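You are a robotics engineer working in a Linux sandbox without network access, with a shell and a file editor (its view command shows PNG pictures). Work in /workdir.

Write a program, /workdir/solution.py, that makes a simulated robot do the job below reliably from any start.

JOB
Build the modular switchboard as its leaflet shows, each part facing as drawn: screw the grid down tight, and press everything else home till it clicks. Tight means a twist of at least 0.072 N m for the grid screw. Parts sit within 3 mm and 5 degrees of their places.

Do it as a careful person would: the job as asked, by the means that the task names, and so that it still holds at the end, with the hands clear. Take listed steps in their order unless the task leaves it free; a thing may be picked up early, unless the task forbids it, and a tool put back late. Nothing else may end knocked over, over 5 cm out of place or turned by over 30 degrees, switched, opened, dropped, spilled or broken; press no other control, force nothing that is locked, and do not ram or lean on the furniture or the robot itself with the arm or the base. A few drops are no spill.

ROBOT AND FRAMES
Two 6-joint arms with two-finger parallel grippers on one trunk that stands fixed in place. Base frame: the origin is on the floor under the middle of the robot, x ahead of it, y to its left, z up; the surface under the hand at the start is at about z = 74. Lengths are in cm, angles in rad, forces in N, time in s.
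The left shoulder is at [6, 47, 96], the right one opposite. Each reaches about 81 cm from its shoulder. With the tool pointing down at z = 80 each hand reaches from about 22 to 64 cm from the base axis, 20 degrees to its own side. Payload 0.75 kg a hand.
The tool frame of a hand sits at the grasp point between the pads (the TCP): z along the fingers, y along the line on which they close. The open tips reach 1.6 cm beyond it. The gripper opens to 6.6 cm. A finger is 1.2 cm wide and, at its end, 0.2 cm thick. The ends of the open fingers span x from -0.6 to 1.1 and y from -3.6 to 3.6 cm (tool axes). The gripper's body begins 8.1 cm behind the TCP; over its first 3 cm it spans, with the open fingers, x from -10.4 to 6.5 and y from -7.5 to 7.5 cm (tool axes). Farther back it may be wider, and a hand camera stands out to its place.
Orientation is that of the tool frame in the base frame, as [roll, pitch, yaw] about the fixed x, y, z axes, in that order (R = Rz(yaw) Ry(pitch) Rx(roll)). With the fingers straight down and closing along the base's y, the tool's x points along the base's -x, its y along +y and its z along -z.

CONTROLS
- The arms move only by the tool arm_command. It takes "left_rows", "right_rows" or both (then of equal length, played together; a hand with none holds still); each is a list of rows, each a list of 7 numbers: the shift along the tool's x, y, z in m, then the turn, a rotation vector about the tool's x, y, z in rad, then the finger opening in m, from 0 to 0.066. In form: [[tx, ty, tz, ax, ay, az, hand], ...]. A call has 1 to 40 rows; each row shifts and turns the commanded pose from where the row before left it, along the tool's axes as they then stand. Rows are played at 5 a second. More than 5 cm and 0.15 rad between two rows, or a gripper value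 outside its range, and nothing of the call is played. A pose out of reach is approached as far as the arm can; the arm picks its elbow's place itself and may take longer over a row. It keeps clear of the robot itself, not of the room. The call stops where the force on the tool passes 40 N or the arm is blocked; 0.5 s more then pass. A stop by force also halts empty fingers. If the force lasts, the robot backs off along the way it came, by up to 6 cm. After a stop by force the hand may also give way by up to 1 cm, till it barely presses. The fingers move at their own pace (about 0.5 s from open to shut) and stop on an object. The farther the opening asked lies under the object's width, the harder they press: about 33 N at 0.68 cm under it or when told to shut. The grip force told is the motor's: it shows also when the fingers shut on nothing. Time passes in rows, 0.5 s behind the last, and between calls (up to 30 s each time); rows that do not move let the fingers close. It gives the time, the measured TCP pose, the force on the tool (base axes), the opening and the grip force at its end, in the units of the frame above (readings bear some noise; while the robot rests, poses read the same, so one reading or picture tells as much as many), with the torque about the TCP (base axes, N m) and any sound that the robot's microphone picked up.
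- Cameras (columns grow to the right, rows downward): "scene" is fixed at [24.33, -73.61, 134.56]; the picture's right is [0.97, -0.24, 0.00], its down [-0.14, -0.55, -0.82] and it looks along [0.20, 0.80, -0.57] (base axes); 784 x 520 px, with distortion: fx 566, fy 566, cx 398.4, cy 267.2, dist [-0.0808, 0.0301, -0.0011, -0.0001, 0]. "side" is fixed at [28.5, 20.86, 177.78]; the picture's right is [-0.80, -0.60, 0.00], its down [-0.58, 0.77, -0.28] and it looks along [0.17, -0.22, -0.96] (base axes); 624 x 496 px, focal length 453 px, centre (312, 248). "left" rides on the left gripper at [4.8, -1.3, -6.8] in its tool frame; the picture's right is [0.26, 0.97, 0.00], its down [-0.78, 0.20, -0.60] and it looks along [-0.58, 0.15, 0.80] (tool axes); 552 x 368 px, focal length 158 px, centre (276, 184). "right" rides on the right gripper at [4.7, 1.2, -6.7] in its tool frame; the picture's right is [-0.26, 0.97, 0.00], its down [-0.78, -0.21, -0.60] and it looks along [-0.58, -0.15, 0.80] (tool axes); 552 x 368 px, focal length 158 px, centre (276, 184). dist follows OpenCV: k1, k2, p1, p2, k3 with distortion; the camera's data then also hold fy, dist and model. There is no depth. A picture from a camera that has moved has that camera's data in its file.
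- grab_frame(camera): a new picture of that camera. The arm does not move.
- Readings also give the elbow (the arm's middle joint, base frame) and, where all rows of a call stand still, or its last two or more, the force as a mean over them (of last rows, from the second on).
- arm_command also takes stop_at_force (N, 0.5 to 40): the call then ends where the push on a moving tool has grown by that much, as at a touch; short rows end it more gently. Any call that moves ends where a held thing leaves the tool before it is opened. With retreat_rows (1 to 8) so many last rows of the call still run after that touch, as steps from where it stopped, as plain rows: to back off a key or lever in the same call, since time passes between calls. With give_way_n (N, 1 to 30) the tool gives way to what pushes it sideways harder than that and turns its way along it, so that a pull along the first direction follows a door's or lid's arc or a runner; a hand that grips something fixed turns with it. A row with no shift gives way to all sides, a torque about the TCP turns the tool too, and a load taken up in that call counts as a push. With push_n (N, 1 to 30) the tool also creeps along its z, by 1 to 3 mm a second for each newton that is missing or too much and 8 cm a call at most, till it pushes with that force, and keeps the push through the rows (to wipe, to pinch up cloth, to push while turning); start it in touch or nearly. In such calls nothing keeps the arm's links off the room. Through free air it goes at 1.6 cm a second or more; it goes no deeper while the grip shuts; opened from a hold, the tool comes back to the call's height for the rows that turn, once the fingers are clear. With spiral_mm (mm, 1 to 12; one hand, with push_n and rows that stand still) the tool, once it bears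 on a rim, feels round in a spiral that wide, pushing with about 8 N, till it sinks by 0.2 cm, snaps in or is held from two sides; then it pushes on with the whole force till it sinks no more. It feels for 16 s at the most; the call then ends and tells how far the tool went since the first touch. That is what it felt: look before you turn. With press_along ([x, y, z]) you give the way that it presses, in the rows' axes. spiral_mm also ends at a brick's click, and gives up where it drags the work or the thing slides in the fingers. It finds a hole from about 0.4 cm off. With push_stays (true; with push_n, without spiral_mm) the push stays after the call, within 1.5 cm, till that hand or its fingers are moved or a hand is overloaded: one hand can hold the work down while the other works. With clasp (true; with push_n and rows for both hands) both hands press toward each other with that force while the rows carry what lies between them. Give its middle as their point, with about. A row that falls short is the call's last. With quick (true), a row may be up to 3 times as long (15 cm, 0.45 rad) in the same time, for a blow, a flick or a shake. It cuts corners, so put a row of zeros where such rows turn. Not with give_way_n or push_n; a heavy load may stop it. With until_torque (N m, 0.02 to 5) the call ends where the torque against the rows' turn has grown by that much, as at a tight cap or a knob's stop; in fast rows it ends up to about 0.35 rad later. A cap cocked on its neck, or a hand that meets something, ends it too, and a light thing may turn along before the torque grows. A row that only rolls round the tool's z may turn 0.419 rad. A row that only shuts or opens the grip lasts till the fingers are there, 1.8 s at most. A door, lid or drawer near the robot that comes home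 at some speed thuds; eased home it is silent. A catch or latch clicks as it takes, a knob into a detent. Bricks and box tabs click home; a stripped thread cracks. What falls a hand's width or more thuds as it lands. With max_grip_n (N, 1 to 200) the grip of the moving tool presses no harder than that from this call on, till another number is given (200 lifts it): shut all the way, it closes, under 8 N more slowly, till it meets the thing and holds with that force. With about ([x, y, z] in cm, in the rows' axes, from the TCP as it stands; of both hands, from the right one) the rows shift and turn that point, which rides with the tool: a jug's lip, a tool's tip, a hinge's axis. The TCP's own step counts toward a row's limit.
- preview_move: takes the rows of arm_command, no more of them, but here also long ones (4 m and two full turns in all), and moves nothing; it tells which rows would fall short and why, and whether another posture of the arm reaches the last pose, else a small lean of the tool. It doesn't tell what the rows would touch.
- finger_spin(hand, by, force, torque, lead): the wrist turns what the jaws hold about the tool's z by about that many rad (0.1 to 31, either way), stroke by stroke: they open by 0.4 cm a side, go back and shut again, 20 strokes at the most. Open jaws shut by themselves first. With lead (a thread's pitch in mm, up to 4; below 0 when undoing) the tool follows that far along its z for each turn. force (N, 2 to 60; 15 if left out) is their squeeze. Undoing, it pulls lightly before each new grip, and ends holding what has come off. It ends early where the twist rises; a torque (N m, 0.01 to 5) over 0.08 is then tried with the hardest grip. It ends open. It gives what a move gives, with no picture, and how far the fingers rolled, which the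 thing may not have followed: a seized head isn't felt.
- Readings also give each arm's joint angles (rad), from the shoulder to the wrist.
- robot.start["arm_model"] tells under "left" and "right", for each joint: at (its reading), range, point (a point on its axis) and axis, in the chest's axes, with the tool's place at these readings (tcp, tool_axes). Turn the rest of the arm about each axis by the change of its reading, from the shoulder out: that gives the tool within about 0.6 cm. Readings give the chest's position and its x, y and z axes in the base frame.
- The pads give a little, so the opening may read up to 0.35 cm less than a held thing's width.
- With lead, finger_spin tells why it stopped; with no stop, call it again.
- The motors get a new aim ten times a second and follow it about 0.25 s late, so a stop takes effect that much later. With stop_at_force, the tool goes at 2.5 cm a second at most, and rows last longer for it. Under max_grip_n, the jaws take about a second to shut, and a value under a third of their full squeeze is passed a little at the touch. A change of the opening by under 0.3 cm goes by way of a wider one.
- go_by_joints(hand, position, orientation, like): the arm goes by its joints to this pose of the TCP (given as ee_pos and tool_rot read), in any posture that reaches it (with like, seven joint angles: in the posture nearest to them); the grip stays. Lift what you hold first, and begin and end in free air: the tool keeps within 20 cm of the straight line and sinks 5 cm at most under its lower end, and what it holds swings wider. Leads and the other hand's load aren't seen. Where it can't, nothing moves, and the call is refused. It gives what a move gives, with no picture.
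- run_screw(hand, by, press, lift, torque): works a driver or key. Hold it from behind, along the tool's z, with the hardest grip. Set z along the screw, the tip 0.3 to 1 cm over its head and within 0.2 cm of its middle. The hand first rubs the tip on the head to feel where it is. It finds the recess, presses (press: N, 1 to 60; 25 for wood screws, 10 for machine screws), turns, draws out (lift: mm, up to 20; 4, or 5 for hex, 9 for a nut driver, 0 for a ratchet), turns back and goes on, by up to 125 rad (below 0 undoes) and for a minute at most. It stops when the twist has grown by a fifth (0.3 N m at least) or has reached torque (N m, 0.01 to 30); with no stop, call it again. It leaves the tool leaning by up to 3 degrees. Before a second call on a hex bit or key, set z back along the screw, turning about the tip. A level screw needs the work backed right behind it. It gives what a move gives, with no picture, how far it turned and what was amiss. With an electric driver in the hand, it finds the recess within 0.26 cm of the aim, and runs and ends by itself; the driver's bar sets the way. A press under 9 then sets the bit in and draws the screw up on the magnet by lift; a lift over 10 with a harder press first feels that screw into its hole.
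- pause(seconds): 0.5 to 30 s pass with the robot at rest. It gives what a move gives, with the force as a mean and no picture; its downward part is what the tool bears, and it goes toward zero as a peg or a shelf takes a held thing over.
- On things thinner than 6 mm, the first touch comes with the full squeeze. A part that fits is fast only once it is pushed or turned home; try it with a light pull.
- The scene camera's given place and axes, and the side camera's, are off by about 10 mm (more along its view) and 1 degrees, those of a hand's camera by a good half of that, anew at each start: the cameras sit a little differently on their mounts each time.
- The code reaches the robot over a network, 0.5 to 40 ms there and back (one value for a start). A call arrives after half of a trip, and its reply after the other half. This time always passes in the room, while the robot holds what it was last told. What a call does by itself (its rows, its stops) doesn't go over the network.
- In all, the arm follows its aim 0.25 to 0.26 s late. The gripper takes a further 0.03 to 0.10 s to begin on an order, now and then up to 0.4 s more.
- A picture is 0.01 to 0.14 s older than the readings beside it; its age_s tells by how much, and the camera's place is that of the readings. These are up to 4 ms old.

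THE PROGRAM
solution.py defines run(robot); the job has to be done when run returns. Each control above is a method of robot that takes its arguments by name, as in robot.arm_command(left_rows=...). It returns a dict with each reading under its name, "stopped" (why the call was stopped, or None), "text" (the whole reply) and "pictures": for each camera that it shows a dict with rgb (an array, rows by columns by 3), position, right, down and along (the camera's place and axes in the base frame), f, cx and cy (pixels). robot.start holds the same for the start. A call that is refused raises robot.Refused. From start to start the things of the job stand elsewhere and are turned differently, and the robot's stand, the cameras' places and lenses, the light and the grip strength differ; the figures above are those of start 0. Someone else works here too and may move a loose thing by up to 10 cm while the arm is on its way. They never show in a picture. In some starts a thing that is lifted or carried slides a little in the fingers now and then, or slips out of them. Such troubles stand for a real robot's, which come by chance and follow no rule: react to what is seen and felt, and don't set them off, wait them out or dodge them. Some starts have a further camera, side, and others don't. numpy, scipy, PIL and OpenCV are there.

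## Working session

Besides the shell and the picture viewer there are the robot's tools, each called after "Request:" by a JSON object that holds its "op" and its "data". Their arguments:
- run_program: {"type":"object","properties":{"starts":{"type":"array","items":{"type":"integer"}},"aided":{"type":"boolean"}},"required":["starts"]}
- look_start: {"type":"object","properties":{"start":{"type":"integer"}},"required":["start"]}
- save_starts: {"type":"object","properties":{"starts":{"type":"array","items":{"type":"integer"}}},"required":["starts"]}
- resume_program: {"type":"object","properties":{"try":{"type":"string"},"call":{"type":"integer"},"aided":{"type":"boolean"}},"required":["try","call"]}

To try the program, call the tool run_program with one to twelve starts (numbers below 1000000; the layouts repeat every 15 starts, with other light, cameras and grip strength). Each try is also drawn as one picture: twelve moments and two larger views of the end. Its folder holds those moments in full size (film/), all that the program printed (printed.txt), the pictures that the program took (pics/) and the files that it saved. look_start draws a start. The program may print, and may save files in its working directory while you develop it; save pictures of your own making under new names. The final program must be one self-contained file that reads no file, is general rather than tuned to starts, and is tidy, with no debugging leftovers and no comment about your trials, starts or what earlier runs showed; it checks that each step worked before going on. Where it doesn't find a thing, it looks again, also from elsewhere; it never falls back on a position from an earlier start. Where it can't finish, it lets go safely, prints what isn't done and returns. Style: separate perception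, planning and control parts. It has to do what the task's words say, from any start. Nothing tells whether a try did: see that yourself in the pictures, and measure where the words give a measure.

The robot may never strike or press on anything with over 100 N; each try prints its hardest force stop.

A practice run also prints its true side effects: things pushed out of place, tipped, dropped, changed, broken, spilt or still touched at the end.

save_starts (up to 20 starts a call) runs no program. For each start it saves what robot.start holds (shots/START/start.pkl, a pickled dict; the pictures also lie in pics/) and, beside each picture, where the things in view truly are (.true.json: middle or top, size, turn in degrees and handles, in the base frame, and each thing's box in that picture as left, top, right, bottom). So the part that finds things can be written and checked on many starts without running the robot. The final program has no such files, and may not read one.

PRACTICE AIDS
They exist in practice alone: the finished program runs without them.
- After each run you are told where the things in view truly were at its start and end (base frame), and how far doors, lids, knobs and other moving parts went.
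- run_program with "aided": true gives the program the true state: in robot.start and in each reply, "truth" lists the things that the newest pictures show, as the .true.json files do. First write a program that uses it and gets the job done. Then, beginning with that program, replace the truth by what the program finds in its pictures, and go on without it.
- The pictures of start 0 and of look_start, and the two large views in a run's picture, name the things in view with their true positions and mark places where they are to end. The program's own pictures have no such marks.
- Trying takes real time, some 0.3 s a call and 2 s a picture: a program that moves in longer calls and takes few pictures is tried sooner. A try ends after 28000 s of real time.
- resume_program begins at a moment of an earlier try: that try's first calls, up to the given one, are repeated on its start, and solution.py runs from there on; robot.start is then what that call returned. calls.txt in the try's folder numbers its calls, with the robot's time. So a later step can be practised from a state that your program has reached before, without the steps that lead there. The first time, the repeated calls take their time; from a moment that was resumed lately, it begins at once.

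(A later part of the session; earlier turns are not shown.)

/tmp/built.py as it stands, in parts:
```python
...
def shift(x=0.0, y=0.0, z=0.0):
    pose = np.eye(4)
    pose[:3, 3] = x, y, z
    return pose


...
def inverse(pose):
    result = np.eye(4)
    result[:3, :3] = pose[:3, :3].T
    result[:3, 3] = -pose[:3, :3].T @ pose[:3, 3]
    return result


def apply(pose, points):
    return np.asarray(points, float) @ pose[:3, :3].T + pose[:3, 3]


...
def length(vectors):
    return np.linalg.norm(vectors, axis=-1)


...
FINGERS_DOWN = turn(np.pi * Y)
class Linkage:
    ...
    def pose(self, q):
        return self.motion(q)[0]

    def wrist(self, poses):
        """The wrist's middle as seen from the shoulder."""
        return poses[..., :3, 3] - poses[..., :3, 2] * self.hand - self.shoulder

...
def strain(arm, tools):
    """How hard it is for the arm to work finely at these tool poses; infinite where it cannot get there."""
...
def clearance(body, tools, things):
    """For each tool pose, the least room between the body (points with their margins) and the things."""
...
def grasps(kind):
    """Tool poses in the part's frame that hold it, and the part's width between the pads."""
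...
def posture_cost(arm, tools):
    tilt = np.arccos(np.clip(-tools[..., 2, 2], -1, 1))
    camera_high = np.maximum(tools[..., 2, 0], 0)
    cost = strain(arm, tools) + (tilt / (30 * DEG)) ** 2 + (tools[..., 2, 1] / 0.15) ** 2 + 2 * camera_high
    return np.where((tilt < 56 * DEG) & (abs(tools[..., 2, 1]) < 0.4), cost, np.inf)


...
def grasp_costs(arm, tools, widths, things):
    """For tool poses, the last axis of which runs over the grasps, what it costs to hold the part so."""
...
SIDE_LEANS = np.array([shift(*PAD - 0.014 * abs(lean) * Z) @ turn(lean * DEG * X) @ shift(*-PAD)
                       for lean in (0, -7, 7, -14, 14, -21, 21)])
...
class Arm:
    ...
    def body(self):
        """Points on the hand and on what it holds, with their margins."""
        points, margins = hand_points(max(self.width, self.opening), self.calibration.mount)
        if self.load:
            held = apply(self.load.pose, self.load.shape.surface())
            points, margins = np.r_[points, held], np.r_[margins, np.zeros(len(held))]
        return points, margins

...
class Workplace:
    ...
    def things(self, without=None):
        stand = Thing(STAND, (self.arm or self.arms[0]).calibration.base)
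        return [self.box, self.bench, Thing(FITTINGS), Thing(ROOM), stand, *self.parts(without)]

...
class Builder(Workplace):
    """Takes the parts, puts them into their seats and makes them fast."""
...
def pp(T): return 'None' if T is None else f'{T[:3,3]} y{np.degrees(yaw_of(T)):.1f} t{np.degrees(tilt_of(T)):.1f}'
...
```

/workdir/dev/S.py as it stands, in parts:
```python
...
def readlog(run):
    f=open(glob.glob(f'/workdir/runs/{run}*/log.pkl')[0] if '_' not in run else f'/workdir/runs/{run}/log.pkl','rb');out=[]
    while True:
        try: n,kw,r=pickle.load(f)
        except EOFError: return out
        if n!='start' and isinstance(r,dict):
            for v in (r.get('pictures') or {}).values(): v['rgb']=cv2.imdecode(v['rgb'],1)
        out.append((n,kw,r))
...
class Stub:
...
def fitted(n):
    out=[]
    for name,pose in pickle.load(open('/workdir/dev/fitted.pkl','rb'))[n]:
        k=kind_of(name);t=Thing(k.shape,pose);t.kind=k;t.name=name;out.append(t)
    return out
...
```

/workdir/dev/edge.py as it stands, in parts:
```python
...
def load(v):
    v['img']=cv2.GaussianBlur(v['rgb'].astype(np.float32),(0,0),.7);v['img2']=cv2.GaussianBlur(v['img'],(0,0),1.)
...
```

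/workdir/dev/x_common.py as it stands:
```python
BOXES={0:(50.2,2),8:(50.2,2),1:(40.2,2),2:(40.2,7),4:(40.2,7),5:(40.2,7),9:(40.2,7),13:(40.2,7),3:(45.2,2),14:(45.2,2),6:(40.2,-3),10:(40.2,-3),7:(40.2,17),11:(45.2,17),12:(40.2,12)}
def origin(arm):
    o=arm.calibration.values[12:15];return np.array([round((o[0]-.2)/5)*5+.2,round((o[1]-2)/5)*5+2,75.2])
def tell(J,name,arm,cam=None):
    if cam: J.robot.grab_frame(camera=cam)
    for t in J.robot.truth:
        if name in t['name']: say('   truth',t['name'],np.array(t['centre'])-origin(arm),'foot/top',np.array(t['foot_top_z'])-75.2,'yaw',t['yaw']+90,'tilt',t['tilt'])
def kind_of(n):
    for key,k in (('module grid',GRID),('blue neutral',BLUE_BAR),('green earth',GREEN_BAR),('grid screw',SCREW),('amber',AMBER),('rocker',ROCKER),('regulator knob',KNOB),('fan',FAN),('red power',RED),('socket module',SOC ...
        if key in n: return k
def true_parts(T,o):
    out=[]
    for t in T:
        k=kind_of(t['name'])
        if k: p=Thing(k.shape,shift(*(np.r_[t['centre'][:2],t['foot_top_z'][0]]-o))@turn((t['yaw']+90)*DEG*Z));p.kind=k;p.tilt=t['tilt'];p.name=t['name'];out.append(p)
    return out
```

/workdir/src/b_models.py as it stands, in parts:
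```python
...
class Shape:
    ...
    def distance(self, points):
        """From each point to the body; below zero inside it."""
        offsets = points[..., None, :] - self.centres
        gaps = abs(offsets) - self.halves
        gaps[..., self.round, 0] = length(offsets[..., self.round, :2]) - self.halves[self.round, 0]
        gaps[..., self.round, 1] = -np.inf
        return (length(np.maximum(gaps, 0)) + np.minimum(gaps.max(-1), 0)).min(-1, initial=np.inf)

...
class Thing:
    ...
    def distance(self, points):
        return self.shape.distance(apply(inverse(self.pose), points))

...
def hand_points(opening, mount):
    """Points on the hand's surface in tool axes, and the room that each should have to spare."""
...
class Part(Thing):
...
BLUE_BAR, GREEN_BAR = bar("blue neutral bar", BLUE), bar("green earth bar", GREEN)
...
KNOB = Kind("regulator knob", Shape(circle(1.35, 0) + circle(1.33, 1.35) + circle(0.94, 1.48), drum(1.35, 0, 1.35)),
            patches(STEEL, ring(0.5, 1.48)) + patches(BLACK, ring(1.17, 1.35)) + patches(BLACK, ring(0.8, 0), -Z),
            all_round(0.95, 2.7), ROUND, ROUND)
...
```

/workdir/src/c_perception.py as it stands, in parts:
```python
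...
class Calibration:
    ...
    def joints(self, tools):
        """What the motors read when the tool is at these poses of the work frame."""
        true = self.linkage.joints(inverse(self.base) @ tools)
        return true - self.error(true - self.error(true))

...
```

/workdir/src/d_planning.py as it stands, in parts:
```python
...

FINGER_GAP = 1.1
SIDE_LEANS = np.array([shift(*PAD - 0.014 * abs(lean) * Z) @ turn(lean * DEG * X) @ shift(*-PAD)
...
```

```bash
            raise Failure(f"the fingers missed the {part.kind.name}")
        self.loose.remove(part)
        slip = apply(inverse(arm.tool) @ goal, PAD) - PAD
        arm.load, part.pose = part, shift(slip[0], 0, slip[2]) @ carry.held
        self.lift(1.6)
        self.check_hold(arm.picture())
        say('held', self.hold[0].found, self.hold[0].sought, dd(self.hold[1]), 'w', arm.width)  #dbg

    def let_go(self, pose):
        """Opens the fingers round the load, which then has this pose, and draws them off upwards."""
        arm, part = self.arm, self.arm.load
        arm.grip(arm.width + FINGER_GAP, 4)
        arm.load, part.pose = None, pose
        self.lift(2.5)
        return part

    def set_down(self, place):
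        """Stands the load on the mat."""
        arm = self.arm
        self.travel(within_reach(arm, shift(z=1) @ place @ inverse(arm.load.pose)))
        self.check_hold(arm.picture())
        for rise in (0.3, -0.1):
            arm.go(shift(z=rise) @ place @ inverse(arm.load.pose), 0.1)
            arm.settle(shift(z=rise) @ place @ inverse(arm.load.pose), learn=rise > 0)
        say('set down', dd(difference(arm.tool @ arm.load.pose, place)), arm.force)  #dbg
        self.loose.append(self.let_go(place))

    def align(self, seat, twist, rise, tolerance, tries):
        """Brings the load over its seat by sight. Gives the seat's pose as the arm has to take it."""
        arm, radius = self.arm, length(seat.kind.shape.high[:2])
        for left in reversed(range(tries)):
            target = self.sight_seat(seat) @ twist
            if seat.kind.symmetry == ROUND:
                arm.load.pose = arm.load.pose @ turn(yaw_of(inverse(arm.tool @ arm.load.pose) @ target) * Z)
            goal = shift(z=rise) @ target

            def miss():
                step = difference(arm.tool @ arm.load.pose, goal)
                return max(abs(step[:2]).max() + 0.7 * radius * abs(step[5]), abs(step[2]) / 4, length(step[3:5]) * 2)

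            say('align', rise, miss(), dd(difference(arm.tool @ arm.load.pose, goal)), 'box', self.fit.found, self.fit.sought, pp(target), 'hold', self.hold[0].found, self.hold[0].sought, dd(self.hold[1]))  #dbg
            if miss() < tolerance:
                break
            tool = goal @ inverse(arm.load.pose)
            if np.isinf(strain(arm, tool)):
                raise Failure(f"the {seat.kind.name} has turned in the fingers")
            for _ in range(4):
                arm.settle(tool)
                if miss() < 0.8 * tolerance:
                    break
        return target

    def lower(self, target, rise, pace):
        """Lowers the load to this height over the target. Gives the height that it has got to."""
        arm = self.arm
        arm.go(shift(z=rise) @ target @ inverse(arm.load.pose), pace)
        say('lower', rise, dd(difference(arm.tool @ arm.load.pose, target)), arm.force)  #dbg
        return self.height_over(target)

    def height_over(self, target):
        return (self.arm.tool @ self.arm.load.pose)[2, 3] - target[2, 3]

    def insert(self, seat, goal):
        """Sets the load into its seat, feeling for the way in where it comes down on the rim."""
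        arm, twist = self.arm, turn(yaw_of(inverse(self.place_of(seat)) @ goal) * Z)
        is_module = seat.pose[2, 3] == MODULE_FOOT
        clear = seat.entry + (2.0 if is_module else 1.0)
        self.travel(within_reach(arm, shift(z=clear) @ self.place_of(seat) @ twist @ inverse(arm.load.pose)))
        self.align(seat, twist, clear, 0.15, 3)
        inside = seat.entry - min(0.35, 0.6 * (seat.entry - seat.release))
        for _ in range(3):
            target = self.align(seat, twist, seat.entry + 0.3, 0.05, 4)
            if self.lower(target, max(seat.entry - 0.7, seat.release - 0.1), 0.06) > inside:
                arm.push(5, 3, spiral_mm=3)
                say('spiral', dd(difference(arm.tool @ arm.load.pose, target)), arm.force)  #dbg
                target = shift(*difference(arm.tool @ arm.load.pose, target)[:2]) @ target
            if self.height_over(target) < inside:
                break
            self.lift(0.5)
        else:
            raise Failure(f"the {seat.kind.name} does not go into its seat")
        if is_module:
            target = shift(y=-0.08) @ target  # keeps its cap off the neighbour's
        self.lower(target, seat.release - 0.05, 0.1)
        if seat.force and seat.kind is not COVER and "snap" not in self.sounds:
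            arm.push(seat.force, 6)
            say('push', dd(difference(arm.tool @ arm.load.pose, target)), arm.force)  #dbg
        seat.part = self.let_go(self.place_of(seat) @ shift(z=seat.release * (seat.kind is SCREW)) @ twist)
        self.built.append(seat.part)

    def bring(self, seat):
        """Fetches a part for the seat; it changes hands or grasps on the mat where one grasp cannot do it."""
        for _ in range(5):
            if not any(part.kind is seat.kind for part in self.loose):
                self.search(seat.kind, self.missing, self.last_seen)
            parts = [part for part in self.loose if part.kind is seat.kind]
            part, carry = plan_carry(self.arms, parts, shift(z=seat.release) @ self.place_of(seat), self.things())
            say('PLAN', seat.kind.name, pp(part.pose), carry.arm.side, carry.cost, carry.final or pp(carry.goal), 'tool', pp(part.pose @ carry.take @ FINGERS_DOWN), pp(carry.goal @ inverse(carry.held) @ FINGERS_DOWN))  #dbg
            self.take(part, carry)
            if carry.final:
                self.sounds.clear()
                return self.insert(seat, carry.goal)
            self.set_down(carry.goal)
        raise Failure(f"the {seat.kind.name} cannot be brought to its seat")

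    def offset_of(self, seat):
        """How far the part is seen to be off its seat. One that is not in it at all counts as loose again."""
        picture, _ = self.sight_box(seat.part)
        part, others = seat.part, [self.box, *self.parts(seat.part)]
        home = shift(z=seat.pose[2, 3] - part.pose[2, 3]) @ part.pose
        fits = [locate([picture], Thing(part.shape, shift(z=rise) @ home), spread(0.08, 0.08, 0.3, 0.02, 0.02, 0.02),
                       (5, 3, 2), others) for rise in np.arange(0, seat.entry + 0.2, 0.45)]
        fit = max(fits, key=lambda fit: fit.share + 0.1 * (fit is fits[0]))
        say('offset', [(f.found, f.sought) for f in fits], dd(difference(fit.pose, home)))  #dbg
        if fit.share < 0.4:
            self.unseat(seat, None)
        if seat.kind is GRID and fit.pose[2, 3] < home[2, 3] + 0.2:
            part.pose = shift(*fit.pose[:2, 3], home[2, 3]) @ turn(yaw_of(fit.pose) * Z)
        return fit.pose, difference(fit.pose, home)

    def unseat(self, seat, pose):
        part, seat.part = seat.part, None
        self.built.remove(part)
        self.last_seen = seat.pose[:2, 3]
        if pose is not None:
            part.pose = pose
            self.loose.append(part)
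        raise Failure(f"the {seat.kind.name} does not sit in its place")

    def press(self, part, force, along=0.0):
        """Presses on the middle of a part with both fingertips."""
        carry = plan_direct(self.arms, part.kind, shift(y=along, z=1) @ part.pose, [shift(y=along, z=1) @ part.pose],
                            self.things(part))
        if np.isinf(carry.cost):
            raise Failure(f"no hand can press on the {part.kind.name}")
        arm, tool = self.use(carry.arm), part.pose @ inverse(carry.held)
        arm.opening = 0.55 * carry.width
        tips = apply(tool, finger_corners(arm.opening)[:, 0].reshape(-1, 3))
        touch = tips[tips[:, 2] < tips[:, 2].min() + 0.1].mean(0)
        top = apply(part.pose, part.kind.patches[0][2] * Z) + along * Y
        tool = shift(*top - touch) @ tool
        self.travel(within_reach(arm, shift(z=2) @ tool))
        tool = self.sight_box(part)[1] @ tool
        arm.go(shift(z=0.9) @ tool, 0.2)
        arm.settle(shift(z=0.9) @ tool)
        arm.go(shift(z=0.1) @ tool, 0.1)
        arm.push(force, 10)
        say('press', force, dd(difference(arm.tool, tool)), arm.force)  #dbg
        self.lift(2.5)

    def snap_home(self, seat):
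        for factor in (1, 1.7, 2.5):
            if "snap" in self.sounds:
                break
            pose, offset = self.offset_of(seat)
            if offset[2] > seat.entry - 0.15 or factor > 1 and offset[2] > 0.6:
                self.unseat(seat, pose)
            self.press(seat.part, factor * seat.force)
        pose, offset = self.offset_of(seat)
        if "snap" not in self.sounds and length(offset[:3]) > 0.25:
            self.unseat(seat, pose)

    def tighten(self, seat):
        """Turns the screw down with the fingers, stroke by stroke, till it resists with more than the twist asked."""
        place = self.place_of(seat)
        arm, start = plan_turning(self.arms, [*place[:2, 3], GRID_TOP + 0.05])
        start = inverse(place) @ start @ shift(-0.1)
        self.use(arm).opening = 1.7
        self.travel(within_reach(arm, shift(z=1.5) @ place @ start))
        arm.settle(shift(z=1.3) @ self.sight_seat(seat) @ start)
        resisted = 0
        for _ in range(20):
            goal = self.sight_seat(seat) @ start
            for _ in range(3):
                arm.settle(goal, learn=False)
                if length(difference(arm.tool, goal)[:3]) < 0.1:
                    break
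            d = difference(arm.tool, goal)  #dbg
            arm.grip(0, 3)
            if not 0.55 < arm.width < 1.1:
                arm.grip(1.7)
                self.lift(2.5)
                self.offset_of(seat)
                raise Failure("the fingers missed the screw")
            before = arm.q[5]
            arm.roll(1.2 if resisted else STROKE, 0, 0.1 if resisted else 0.4, until_torque=TWIST_STOP)
            turned, stopped = abs(arm.q[5] - before), arm.stopped
            say('stroke', d[:3], turned, bool(stopped), 'w', arm.width, arm.force, arm.reply[arm.side + '_ft_torque'])  #dbg
            resisted = resisted + 1 if stopped else 0
            arm.roll(-turned, 1.6)
            if resisted == 3:
                break
        self.lift(2.0)
        if resisted < 3 or self.offset_of(seat)[1][2] > 0.22:
            raise Failure("the screw does not pull the grid down")
        seat.part.pose = self.place_of(seat)

    def fasten(self, seat):
        if seat.kind is SCREW:
            self.offset_of(seat)
            self.tighten(seat)
        elif seat.force:
            self.snap_home(seat)
        else:
            pose, offset = self.offset_of(seat)
            if offset[2] > 0.2:
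                self.unseat(seat, pose)

    def recover(self):
        """Frees the working hand after a step has failed."""
        arm = self.arm
        if arm.load and arm.width < 0.25:
            arm.load, self.last_seen = None, arm.tool[:2, 3]
        if arm.load:
            self.set_down(plan_set_down(arm, self.things()))

    def install(self, seat):
        for left in reversed(range(8)):
            try:
                self.recover()
                if seat.part is None:
                    self.bring(seat)
                self.fasten(seat)
                seat.done = True
                return
            except Failure as failure:
                say('FAILURE', failure)  #dbg
                if not left:
                    raise

    def build(self):
        if not self.built and not self.loose:  #dbg
            self.survey(self.missing())  #dbg
        for seat in self.seats:
            if seat.done: continue  #dbg
            checkpoint(self, seat)  #dbg
            self.install(seat)
        self.use(None)


TWIST_STOP = 0.11


def run(robot):
    builder = Builder(robot)
    builder = restored(robot) or builder  #dbg
    try:
        builder.build()
    except Failure as failure:
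        print(f"Stopped because {failure}. Not done: " + ", ".join(s.kind.name for s in builder.seats if not s.done))
E
cat > dev/harness.py <<'E'
import pickle as _pk, time as _time, traceback as _tb, json as _json, glob as _glob, os as _os
np.set_printoptions(precision=2,suppress=True,linewidth=220)
_LOG=[];_SAY=[None];OPT={}
def say(*a):
    a=[round(float(x),2) if isinstance(x,(float,np.floating)) else x for x in a]
    s=' '.join(' '.join(map(str,a)).replace('[ ','[').split())
    if _SAY[0] is None: print(f'[{len(_LOG)}]',s)
    elif _SAY[0]:
        with open(_SAY[0],'a') as f: print(f'[{len(_LOG)}]',s,file=f)
def pp(T): return 'None' if T is None else f'{T[:3,3]} y{np.degrees(yaw_of(T)):.1f} t{np.degrees(tilt_of(T)):.1f}'
def dd(d): return '<'+' '.join(f'{v*100:.0f}' for v in d[:3])+'|'+' '.join(f'{v:.1f}' for v in np.degrees(d[3:]))+'>'
def report(arm,tag,goal=None):
    r=arm.reply
    extra=[l.replace('; the commanded pose is now the measured one','')[:130] for l in r['text'].split('\n') if not l.startswith(('left_','right_','chest','clock','truth','stops so')) and 'joints allow' not in l]
    if _SAY[0] and 'torque grew' not in str(extra): say(tag,'w',arm.width,*extra)
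class Recorder:
    def __init__(s,robot): s.robot=robot;s.start=robot.start;s.Refused=robot.Refused;s.f=open('log.pkl','wb');_pk.dump(('start',{},dict(robot.start)),s.f);s.truth=robot.start.get('truth');s.last=robot.start;s.moved=0
    def __getattr__(s,name):
        def call(**kw):
            try: r=getattr(s.robot,name)(**kw)
            except s.robot.Refused as e:
                _LOG.append(name);_pk.dump((name,kw,str(e)),s.f);say('REFUSED',name,str(e)[:150]);raise
            q=dict(r)
            if q.get('pictures'): q['pictures']={k:dict(v,rgb=cv2.imencode('.png',np.asarray(v['rgb'],np.uint8))[1]) for k,v in q['pictures'].items()}
            if r.get('truth'): s.truth=r['truth']
            _LOG.append(name);_pk.dump((name,kw,q),s.f);s.f.flush()
            if name!='grab_frame': s.last=r;s.moved=len(_LOG)
            if s.last['clock']>OPT.get('clock',1e9): raise SystemError('time is up')
            return r
        return call
class _P(_pk.Pickler):
    def persistent_id(s,o):
        if isinstance(o,Recorder): return 'robot'
        if isinstance(o,(Kind,Shape)):
            for k,v in globals().items():
                if v is o: return k
                if isinstance(v,Kind) and v.shape is o: return k+'.shape'
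        if isinstance(o,type) and globals().get(o.__name__) is o and o is not Rotation: return o.__name__
    def reducer_override(s,o):
        if type(o) in (Builder,Arm,Linkage,Calibration,Thing,Part,Seat,Fit,Picture): return (object.__new__,(type(o),),o.__dict__)
        return NotImplemented
def load_state(f,robot):
    u=_pk.Unpickler(open(f,'rb'));u.persistent_load=lambda k:robot if k=='robot' else eval(k);return u.load()
def checkpoint(J,seat):
    i=J.seats.index(seat);say('SEAT',i,seat.kind.name,'call',J.robot.moved,'t',J.robot.last['clock'])
    with open(f'state{i}.pkl','wb') as f: _P(f).dump(J)
    if i>=OPT.get('until',99): raise SystemError('until')
def restored(robot):
    if robot.start['clock']>1: return load_state('/workdir/runs/'+OPT['state'],robot)
_run=globals().get('run')
def run(robot):
    _SAY[0]='say.txt';t=_time.time();c=_time.process_time();R=Recorder(robot)
    try: globals().get('experiment',_run)(R)
    except SystemError as e: say(e)
    except Exception: say(_tb.format_exc());print(_tb.format_exc()[-400:])
    say('END clock',R.last['clock'],'real',_time.time()-t,'cpu',_time.process_time()-c)
E
cat > dev/build.py <<'E'
import sys,glob,re
def build(extra=None,final=False):
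    parts=[open(f).read().rstrip('\n')+'\n' for f in sorted(glob.glob('/workdir/src/[a-z]_*.py'))]
    s='\n\n'.join(parts)
    if final: s=''.join(l.replace('  #final','') for l in s.splitlines(True) if '#dbg' not in l)
    else:
        s=''.join(l for l in s.splitlines(True) if '#final' not in l)
        s+='\n\n'+open('/workdir/dev/harness.py').read()
        for e in extra or []: s+='\n\n'+(f'OPT.update({e})' if '=' in e else open(e).read())
    return s
if __name__=='__main__':
    a=sys.argv[1:]
    s=build(final=True) if a==['final'] else build(a)
    compile(s,'solution.py','exec');open('/workdir/solution.py','w').write(s);print(len(s.splitlines()),'lines')
E
python3 - <<'E'
s=open('/workdir/src/f_job.py').read()
s=s.replace("            self.survey(self.missing())  #dbg\n","            self.survey(self.missing())  #dbg\n        self.survey(self.missing())  #final\n")
open('/workdir/src/f_job.py','w').write(s)
E
cat > dev/t4.py <<'E'
from dev.S import *
# plan whole job offline for surveyed layouts
for n in map(int,sys.argv[1:]):
    LG=readlog(f'025_start{n}');J=Builder(Stub(LG[0][2]))
    for a,c in zip(J.arms,pickle.load(open(f'runs/025_start{n}/cal.pkl','rb'))): c['linkage']=a.linkage;a.calibration.__dict__.update(c)
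    J.loose=[Part(t.kind,t.pose) for t in fitted(n)]+([Part(KNOB,shift(5.95,-14.3))] if n==15 else [])
    print(n,end=': ')
    for seat in J.seats:
        print(seat.kind.name.split()[-1][:4],end=' ');t0=time.time()
        for _ in range(3):
            try: part,c=plan_carry(J.arms,[p for p in J.loose if p.kind is seat.kind],shift(z=seat.release)@seat.pose,J.things())
            except Failure as e: print('FAIL',end=' ');part=[p for p in J.loose if p.kind is seat.kind][0];break
            print(f'{c.arm.side[0]}{c.cost:.0f}/{np.degrees(tilt_of(c.goal@inverse(c.held)@FINGERS_DOWN)):.0f}°'+('' if c.final else f'@{c.goal[0,3]:.0f},{c.goal[1,3]:.0f}'),end=' ')
            part.pose=c.goal
            if c.final: break
        J.loose.remove(part);part.pose=seat.pose;J.built.append(part);seat.part=part
        if seat.kind is SCREW: a,T=plan_turning(J.arms,[*seat.pose[:2,3],4.65]);print('turn',a.side[0],f'{strain(a,T):.0f}',end=' ')
        print(f'{time.time()-t0:.0f}s',end=', ')
    print()
E
(python3 -m dev.t4 15 17 18 21 > /tmp/a 2>&1 &  python3 -m dev.t4 22 26 27 40 >/tmp/b 2>&1; wait); cat /tmp/a /tmp/b
```

```text
Traceback (most recent call last):
  File "/workdir/dev/t4.py", line 11, in <module>
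    try: part,c=plan_carry(J.arms,[p for p in J.loose if p.kind is seat.kind],shift(z=seat.release)@seat.pose,J.things())
                ~~~~~~~~~~^^^^^^^^^^^^^^^^^^^^^^^^^^^^^^^^^^^^^^^^^^^^^^^^^^^^^^^^^^^^^^^^^^^^^^^^^^^^^^^^^^^^^^^^^^^^^^^
  File "/tmp/built.py", line 1163, in plan_carry
    if cheapest(plans.values()).cost > RELAY_COST + 4:
                                       ^^^^^^^^^^
NameError: name 'RELAY_COST' is not defined
15: bar Traceback (most recent call last):
  File "<frozen runpy>", line 203, in _run_module_as_main
  File "<frozen runpy>", line 88, in _run_code
  File "/workdir/dev/t4.py", line 11, in <module>
    try: part,c=plan_carry(J.arms,[p for p in J.loose if p.kind is seat.kind],shift(z=seat.release)@seat.pose,J.things())
                ~~~~~~~~~~^^^^^^^^^^^^^^^^^^^^^^^^^^^^^^^^^^^^^^^^^^^^^^^^^^^^^^^^^^^^^^^^^^^^^^^^^^^^^^^^^^^^^^^^^^^^^^^
  File "/tmp/built.py", line 1163, in plan_carry
    if cheapest(plans.values()).cost > RELAY_COST + 4:
                                       ^^^^^^^^^^
NameError: name 'RELAY_COST' is not defined
22: bar 
```

```bash
cd /workdir && sed -i 's/^FINGER_GAP = 1.1$/FINGER_GAP = 1.1\nRELAY_COST = 5/' src/d_planning.py; (python3 -m dev.t4 15 17 18 21 > /tmp/a 2>&1 &  python3 -m dev.t4 22 26 27 40 >/tmp/b 2>&1; wait); cat /tmp/a /tmp/b | cut -c1-700
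```

```text
Traceback (most recent call last):
  File "/workdir/dev/t4.py", line 17, in <module>
    if seat.kind is SCREW: a,T=plan_turning(J.arms,[*seat.pose[:2,3],4.65]);print('turn',a.side[0],f'{strain(a,T):.0f}',end=' ')
                               ~~~~~~~~~~~~^^^^^^^^^^^^^^^^^^^^^^^^^^^^^^^^
  File "/tmp/built.py", line 1203, in plan_turning
    raise Failure("no hand can stand upright over the screw")
dev.S.Failure: no hand can stand upright over the screw
15: bar FAIL 2s, bar r17/18° 7s, grid l2/27° 1s, scre r3/9° 22: bar r16/36°@-6,-17 l1/0° 10s, bar r17/27°@-6,-17 l1/0° 9s, grid l0/0° 1s, scre l1/0° turn l 0 6s, scre r6/9°@-8,-18 l1/0° turn l 0 23s, indi l2/18° 1s, swit l0/0° 3s, swit l0/0° 2s, swit r5/0°@-11,-17 l0/0° 8s, regu r9/45° 0s, swit l3/27° 1s, sock l8/36° 1s, blan l7/0° 1s, swit r5/36° 1s, push r5/27° 0s, plat l5/0° 1s, knob r6/36° 2s, 
26: bar FAIL 1s, bar FAIL 1s, grid l0/0° 1s, scre l1/0° turn l 0 6s, scre l8/36° turn l 0 2s, indi l7/36° 0s, swit l0/0° 2s, swit l4/27° 1s, swit r5/0°@-11,-17 l0/0° 7s, regu r6/9°@-9,-16 l1/0° 7s, swit l0/0° 1s, sock r7/18°@-9,-16 l1/0° 6s, blan l9/27°@-11,24 l0/0° 13s, swit r6/18°@-11,-14 l0/0° 5s, push r7/45° 1s, plat l5/0° 0s, knob l6/18° 1s, 
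27: bar r11/0°@-5,-17 l3/0° 6s, bar r15/9°@-5,-17 l3/0° 6s, grid l0/0° 1s, scre r3/9° turn l 0 5s, scre r6/0°@-11,-10 l1/0° turn l 0 25s, indi r5/0°@-11,-10 l0/0° 7s, swit l0/0° 3s, swit l4/27° 2s, swit r7/45° 1s, regu r5/36° 1s, swit l6/36° 1s, sock l3/18° 1s, blan l0/0° 1s, swit r3/27° 1s, push l5/18° 1s, plat l5/0° 0s, knob r3/27° 2s, 
40: bar r3/0° 0s, bar r5/0° 0s, grid l1/18° 1s, scre r1/0° turn r 0 8s, scre r4/18° turn l 0 2s, indi r3/18° 1s, swit r2/18° 2s, swit r1/9° 2s, swit r1/9° 1s, regu r0/0° 1s, swit r1/9° 1s, sock r0/0° 1s, blan r0/0° 1s, swit r0/0° 1s, push r1/0° 1s, plat l9/36° 8s, knob r0/0° 3s, 
```

```bash
cd /workdir && cat >> dev/S.py <<'E'
def builder(n):
    LG=readlog(f'025_start{n}');J=Builder(Stub(LG[0][2]))
    for a,c in zip(J.arms,pickle.load(open(f'/workdir/runs/025_start{n}/cal.pkl','rb'))): c['linkage']=a.linkage;a.calibration.__dict__.update(c)
    J.loose=[Part(t.kind,t.pose) for t in fitted(n)]+([Part(KNOB,shift(5.95,-14.3))] if n==15 else [])
    return J
E
cat > dev/t3.py <<'E'
from dev.S import *
J=builder(15);L,R=J.arms;K=R.linkage
print(K.span,K.upper,K.fore,K.hand,K.shoulder,K.crank,K.low,K.high)
for a,y in ((R,-9),(L,9),(L,-9)):
    T=shift(0,y,4.65)@FINGERS_DOWN@shift(z=-1.63);print(a.side,length(a.linkage.wrist(inverse(a.calibration.base)@T)),a.calibration.joints(T),strain(a,T))
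for n in (15,26):
  J=builder(n)
  for p in J.loose:
    if p.kind in(BLUE_BAR,GREEN_BAR):
        th=J.things(p);tools,w=grasps(p.kind)
        for a in J.arms:
            T=p.pose@tools@SIDE_LEANS[:,None];pc=posture_cost(a,T);gc=grasp_costs(a,T,w,th)
            G=shift(3 if p.kind is BLUE_BAR else -3,0,.76)@tools
            print(n,p.kind.name,pp(p.pose),a.side,np.isfinite(strain(a,T)).sum(),pc.min(),gc.min(),'goal',posture_cost(a,G).min(),grasp_costs(a,G,w,th).min())
            if np.isfinite(pc.min()):
                for i in np.argsort(pc.ravel())[:6]:
                    t=T.reshape(-1,4,4)[i];body=hand_points(2.9,a.calibration.mount);rooms=[clearance(body,t[None],[x])[0] for x in th]
                    print('   ',i//80,t[:3,2],t[2,0].round(1),pc.ravel()[i].round(1),np.argmin(rooms),min(rooms).round(2))
E
python3 -m dev.t3
```

```text
60.581047464833276 30.58279418235031 29.998253282482967 19.972536143414533 [  6.01 -46.99  96.  ] 0.19591574616726062 [-3.05 -1.82  0.03 -3.05 -1.83 -3.05] [3.05 1.22 3.11 3.05 2.2  3.05]
right 60.06057663715054 [ 0.74  1.15  0.46 -0.02  1.53  0.77] inf
left 57.61333879535394 [0.67 0.97 0.83 0.03 1.37 0.67] 0.7562671873076782
left 70.31235269253364 [0.87 1.29 0.2  0.03 1.67 0.87] inf
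15 blue neutral bar [ 13.29 -26.44   0.1 ] y-170.0 t0.0 left 0 inf inf goal 2.4172520841379384 inf
15 blue neutral bar [ 13.29 -26.44   0.1 ] y-170.0 t0.0 right 51 2.689648297741017 3.83699608680365 goal inf inf
    2 [ 0.07  0.32 -0.94] -0.3 2.7 1 0.18
    2 [ 0.04  0.47 -0.88] -0.5 2.7 15 0.11
    4 [ 0.19  0.34 -0.92] -0.3 3.1 15 -0.06
    4 [ 0.21  0.19 -0.96] -0.2 3.1 15 -0.02
    1 [ 0.07  0.32 -0.94] 0.3 3.2 1 0.18
    4 [ 0.16  0.48 -0.86] -0.5 3.2 15 -0.38
15 green earth bar [ 14.11 -18.24   0.06] y91.9 t0.0 left 0 inf inf goal 0.788606199235254 3.6786061992352517
15 green earth bar [ 14.11 -18.24   0.06] y91.9 t0.0 right 39 1.5729316606291284 2.8896242745744543 goal 1.4807628686781198 7.4521046684607235
    0 [ 0.59  0.02 -0.81] -0.6 1.6 17 0.1
    1 [ 0.45  0.14 -0.88] -0.5 1.8 1 0.11
    0 [ 0.45  0.01 -0.89] -0.5 1.9 1 0.19
    1 [ 0.58  0.14 -0.8 ] -0.6 2.0 17 -0.77
    0 [ 0.71  0.02 -0.71] -0.7 2.3 17 0.16
    2 [ 0.59 -0.1  -0.8 ] -0.6 2.4 1 0.09
26 blue neutral bar [ 12.07 -20.51   0.05] y0.1 t0.0 left 5 6.022923717219652 inf goal 0.0 0.313542787613023
    5 [ 0.36 -0.66 -0.66] -0.7 6.0 0 -0.85
    6 [ 0.36 -0.66 -0.66] 0.7 7.3 0 -1.68
    6 [ 0.36 -0.55 -0.76] 0.6 8.7 0 -1.25
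    6 [-0.36 -0.55 -0.76] -0.6 inf 3 -2.57
    6 [-0.36 -0.42 -0.83] -0.5 inf 3 -1.98
    6 [-0.36 -0.29 -0.89] -0.3 inf 3 -1.98
26 blue neutral bar [ 12.07 -20.51   0.05] y0.1 t0.0 right 24 3.3768679876550394 inf goal inf inf
    2 [ 0.12  0.7  -0.7 ] -0.7 3.4 15 -1.11
    4 [ 0.24  0.57 -0.78] -0.6 3.7 15 -0.87
    4 [ 0.24  0.69 -0.69] -0.7 3.9 15 -1.11
    2 [ 0.12  0.8  -0.58] -0.8 3.9 15 -1.1
    4 [ 0.24  0.79 -0.57] -0.8 4.4 15 -1.42
    4 [ 0.24  0.44 -0.86] -0.5 4.5 9 -0.19
26 green earth bar [ 17.09 -20.51   0.1 ] y0.1 t0.0 left 0 inf inf goal 0.0 0.313542787613023
26 green earth bar [ 17.09 -20.51   0.1 ] y0.1 t0.0 right 2 7.6033914447910105 inf goal inf inf
    6 [ 0.36  0.66 -0.66] -0.7 7.6 15 -0.4
    5 [ 0.36  0.66 -0.66] 0.7 8.7 1 -0.75
    6 [-0.36 -0.55 -0.76] -0.6 inf 3 -3.75
    6 [-0.36 -0.42 -0.83] -0.5 inf 3 -3.75
    6 [-0.36 -0.29 -0.89] -0.3 inf 3 -3.75
    6 [-0.36 -0.15 -0.92] -0.2 inf 3 -3.75
```

```bash
cd /workdir && cat > dev/t3.py <<'E'
from dev.S import *
J=builder(15);L,R=J.arms;th=J.things();tools,w=grasps(BLUE_BAR)
for a in J.arms:
  for dy in (0,1.5*(1 if a is L else -1)):
    G=shift(3,dy,.76)@tools;pc=posture_cost(a,G);body=hand_points(2.9,a.calibration.mount)
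    for i in range(80):
        t=G[i]
        if t[2,2]<-.6 and t[1,2]*(1 if a is R else -1)>.2:
            rooms=[clearance(body,t[None],[x])[0] for x in th];k=np.argmin(rooms);pts=apply(t,body[0]);j=(th[k].distance(pts)-body[1]).argmin()
            print(a.side,dy,t[:3,2],t[2,0].round(1),a.calibration.joints(t),pc[i].round(1),k,min(rooms).round(2),body[0][j],pts[j])
E
python3 -m dev.t3
```

```text
left 0 [-0.   -0.31 -0.95] 0.3 [0.67 1.36 0.2  0.28 1.41 2.21] inf 0 -0.01 [-1.72 -3.95 -2.8 ] [6.95 3.17 4.66]
left 0 [-0.   -0.45 -0.89] 0.5 [0.63 1.17 0.63 0.45 1.11 2.04] 5.7 0 -0.57 [-2.   -4.45 -3.5 ] [7.45 4.19 4.62]
left 0 [-0.   -0.59 -0.81] 0.6 [0.59 1.1  0.83 0.68 0.95 1.83] 3.4 0 -0.77 [-2.33 -4.55 -4.5 ] [7.55 5.47 4.55]
left 0 [-0.   -0.71 -0.71] 0.7 [0.55 1.08 0.95 0.94 0.88 1.59] 3.9 0 -0.82 [-2.4  -4.45 -6.  ] [7.45 6.98 4.66]
left 0 [-0.   -0.71 -0.71] -0.7 [ 0.56  1.08  0.93  0.92  0.89 -1.53] 2.6 0 -0.98 [ 7.29 -2.31 -7.35] [ 0.69 10.91  2.64]
left 0 [-0.   -0.59 -0.81] -0.6 [ 0.59  1.11  0.8   0.66  0.97 -1.28] 2.4 0 -0.86 [ 7.29 -2.31 -7.35] [ 0.69 10.6   4.33]
left 0 [-0.   -0.45 -0.89] -0.5 [ 0.63  1.19  0.57  0.44  1.14 -1.07] inf 0 -0.27 [ 1.9   4.45 -3.5 ] [7.45 3.49 4.98]
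left 0 [-0.   -0.31 -0.95] -0.3 [ 0.67  1.36  0.2   0.27  1.41 -0.92] inf 0 -0.01 [ 1.72  3.95 -2.8 ] [6.95 2.53 4.87]
left 1.5 [-0.   -0.31 -0.95] 0.3 [0.65 1.24 0.45 0.29 1.29 2.16] inf 0 -0.01 [-1.72 -3.95 -2.8 ] [6.95 4.67 4.66]
left 1.5 [-0.   -0.45 -0.89] 0.5 [0.6  1.11 0.75 0.47 1.06 1.99] 3.1 0 -0.57 [-2.   -4.45 -3.5 ] [7.45 5.69 4.62]
left 1.5 [-0.   -0.59 -0.81] 0.6 [0.56 1.06 0.91 0.7  0.93 1.78] 3.0 0 -0.77 [-2.33 -4.55 -4.5 ] [7.55 6.97 4.55]
left 1.5 [-0.   -0.71 -0.71] 0.7 [0.53 1.05 1.02 0.96 0.87 1.53] 3.8 0 -0.82 [-2.4  -4.45 -6.  ] [7.45 8.48 4.66]
left 1.5 [-0.   -0.71 -0.71] -0.7 [ 0.53  1.05  1.    0.95  0.88 -1.58] 2.4 0 -0.96 [ 4.89 -2.31 -7.35] [ 0.69 10.71  4.34]
left 1.5 [-0.   -0.59 -0.81] -0.6 [ 0.57  1.07  0.89  0.69  0.94 -1.34] 1.9 0 -0.59 [ 6.09 -2.31 -7.35] [ 0.69 11.13  5.04]
left 1.5 [-0.   -0.45 -0.89] -0.5 [ 0.61  1.13  0.71  0.46  1.08 -1.13] 2.8 0 -0.27 [ 1.9   4.45 -3.5 ] [7.45 4.99 4.98]
left 1.5 [-0.   -0.31 -0.95] -0.3 [ 0.65  1.31  0.3   0.28  1.36 -0.95] inf 0 -0.01 [ 1.72  3.95 -2.8 ] [6.95 4.03 4.87]
right 0 [ 0.    0.71 -0.71] -0.7 [ 0.64  1.2   0.69  0.79  0.91 -1.32] inf 0 -1.38 [ 5.58 -0.24 -6.53] [ 3.24 -9.12  3.27]
right 0 [ 0.    0.59 -0.81] -0.6 [ 0.67  1.29  0.43  0.53  1.07 -1.07] inf 0 -0.68 [ 6.78 -0.24 -6.53] [ 3.24 -9.71  3.97]
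right 0 [ 0.    0.45 -0.89] -0.5 [ 0.71  1.38  0.2   0.35  1.27 -0.9 ] inf 0 -0.27 [ 1.9  -4.45 -3.5 ] [ 7.45 -3.49  4.98]
right 0 [ 0.    0.31 -0.95] -0.3 [ 0.74  1.36  0.2   0.21  1.38 -0.83] inf 0 -0.01 [ 1.72 -3.95 -2.8 ] [ 6.95 -2.53  4.87]
right 0 [ 0.    0.31 -0.95] 0.3 [0.74 1.36 0.2  0.21 1.38 2.31] inf 0 -0.01 [-1.72  3.95 -2.8 ] [ 6.95 -3.17  4.66]
right 0 [ 0.    0.45 -0.89] 0.5 [0.7  1.38 0.2  0.35 1.27 2.23] inf 0 -0.57 [-2.    4.45 -3.5 ] [ 7.45 -4.19  4.62]
right 0 [ 0.    0.59 -0.81] 0.6 [0.66 1.26 0.51 0.55 1.04 2.04] inf 0 -0.77 [-2.33  4.55 -4.5 ] [ 7.55 -5.47  4.55]
right 0 [ 0.    0.71 -0.71] 0.7 [0.63 1.19 0.73 0.81 0.9  1.79] inf 0 -0.82 [-2.4   4.45 -6.  ] [ 7.45 -6.98  4.66]
right -1.5 [ 0.    0.71 -0.71] -0.7 [ 0.62  1.15  0.8   0.83  0.89 -1.39] 3.2 0 -0.79 [ 5.58 -0.24 -6.53] [  3.24 -10.62   3.27]
right -1.5 [ 0.    0.59 -0.81] -0.6 [ 0.65  1.2   0.62  0.57  1.   -1.14] inf 0 -0.59 [ 6.78 -0.24 -6.53] [  3.24 -11.21   3.97]
right -1.5 [ 0.    0.45 -0.89] -0.5 [ 0.69  1.38  0.2   0.35  1.28 -0.92] inf 0 -0.27 [ 1.9  -4.45 -3.5 ] [ 7.45 -4.99  4.98]
right -1.5 [ 0.    0.31 -0.95] -0.3 [ 0.73  1.36  0.2   0.22  1.38 -0.84] inf 0 -0.01 [ 1.72 -3.95 -2.8 ] [ 6.95 -4.03  4.87]
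right -1.5 [ 0.    0.31 -0.95] 0.3 [0.72 1.36 0.2  0.22 1.38 2.29] inf 0 -0.01 [-1.72  3.95 -2.8 ] [ 6.95 -4.67  4.66]
right -1.5 [ 0.    0.45 -0.89] 0.5 [0.68 1.38 0.2  0.36 1.28 2.21] inf 0 -0.57 [-2.    4.45 -3.5 ] [ 7.45 -5.69  4.62]
right -1.5 [ 0.    0.59 -0.81] 0.6 [0.64 1.18 0.67 0.58 0.98 1.97] inf 0 -0.77 [-2.33  4.55 -4.5 ] [ 7.55 -6.97  4.55]
right -1.5 [ 0.    0.71 -0.71] 0.7 [0.61 1.14 0.83 0.84 0.88 1.72] 4.5 0 -0.82 [-2.4   4.45 -6.  ] [ 7.45 -8.48  4.66]
```

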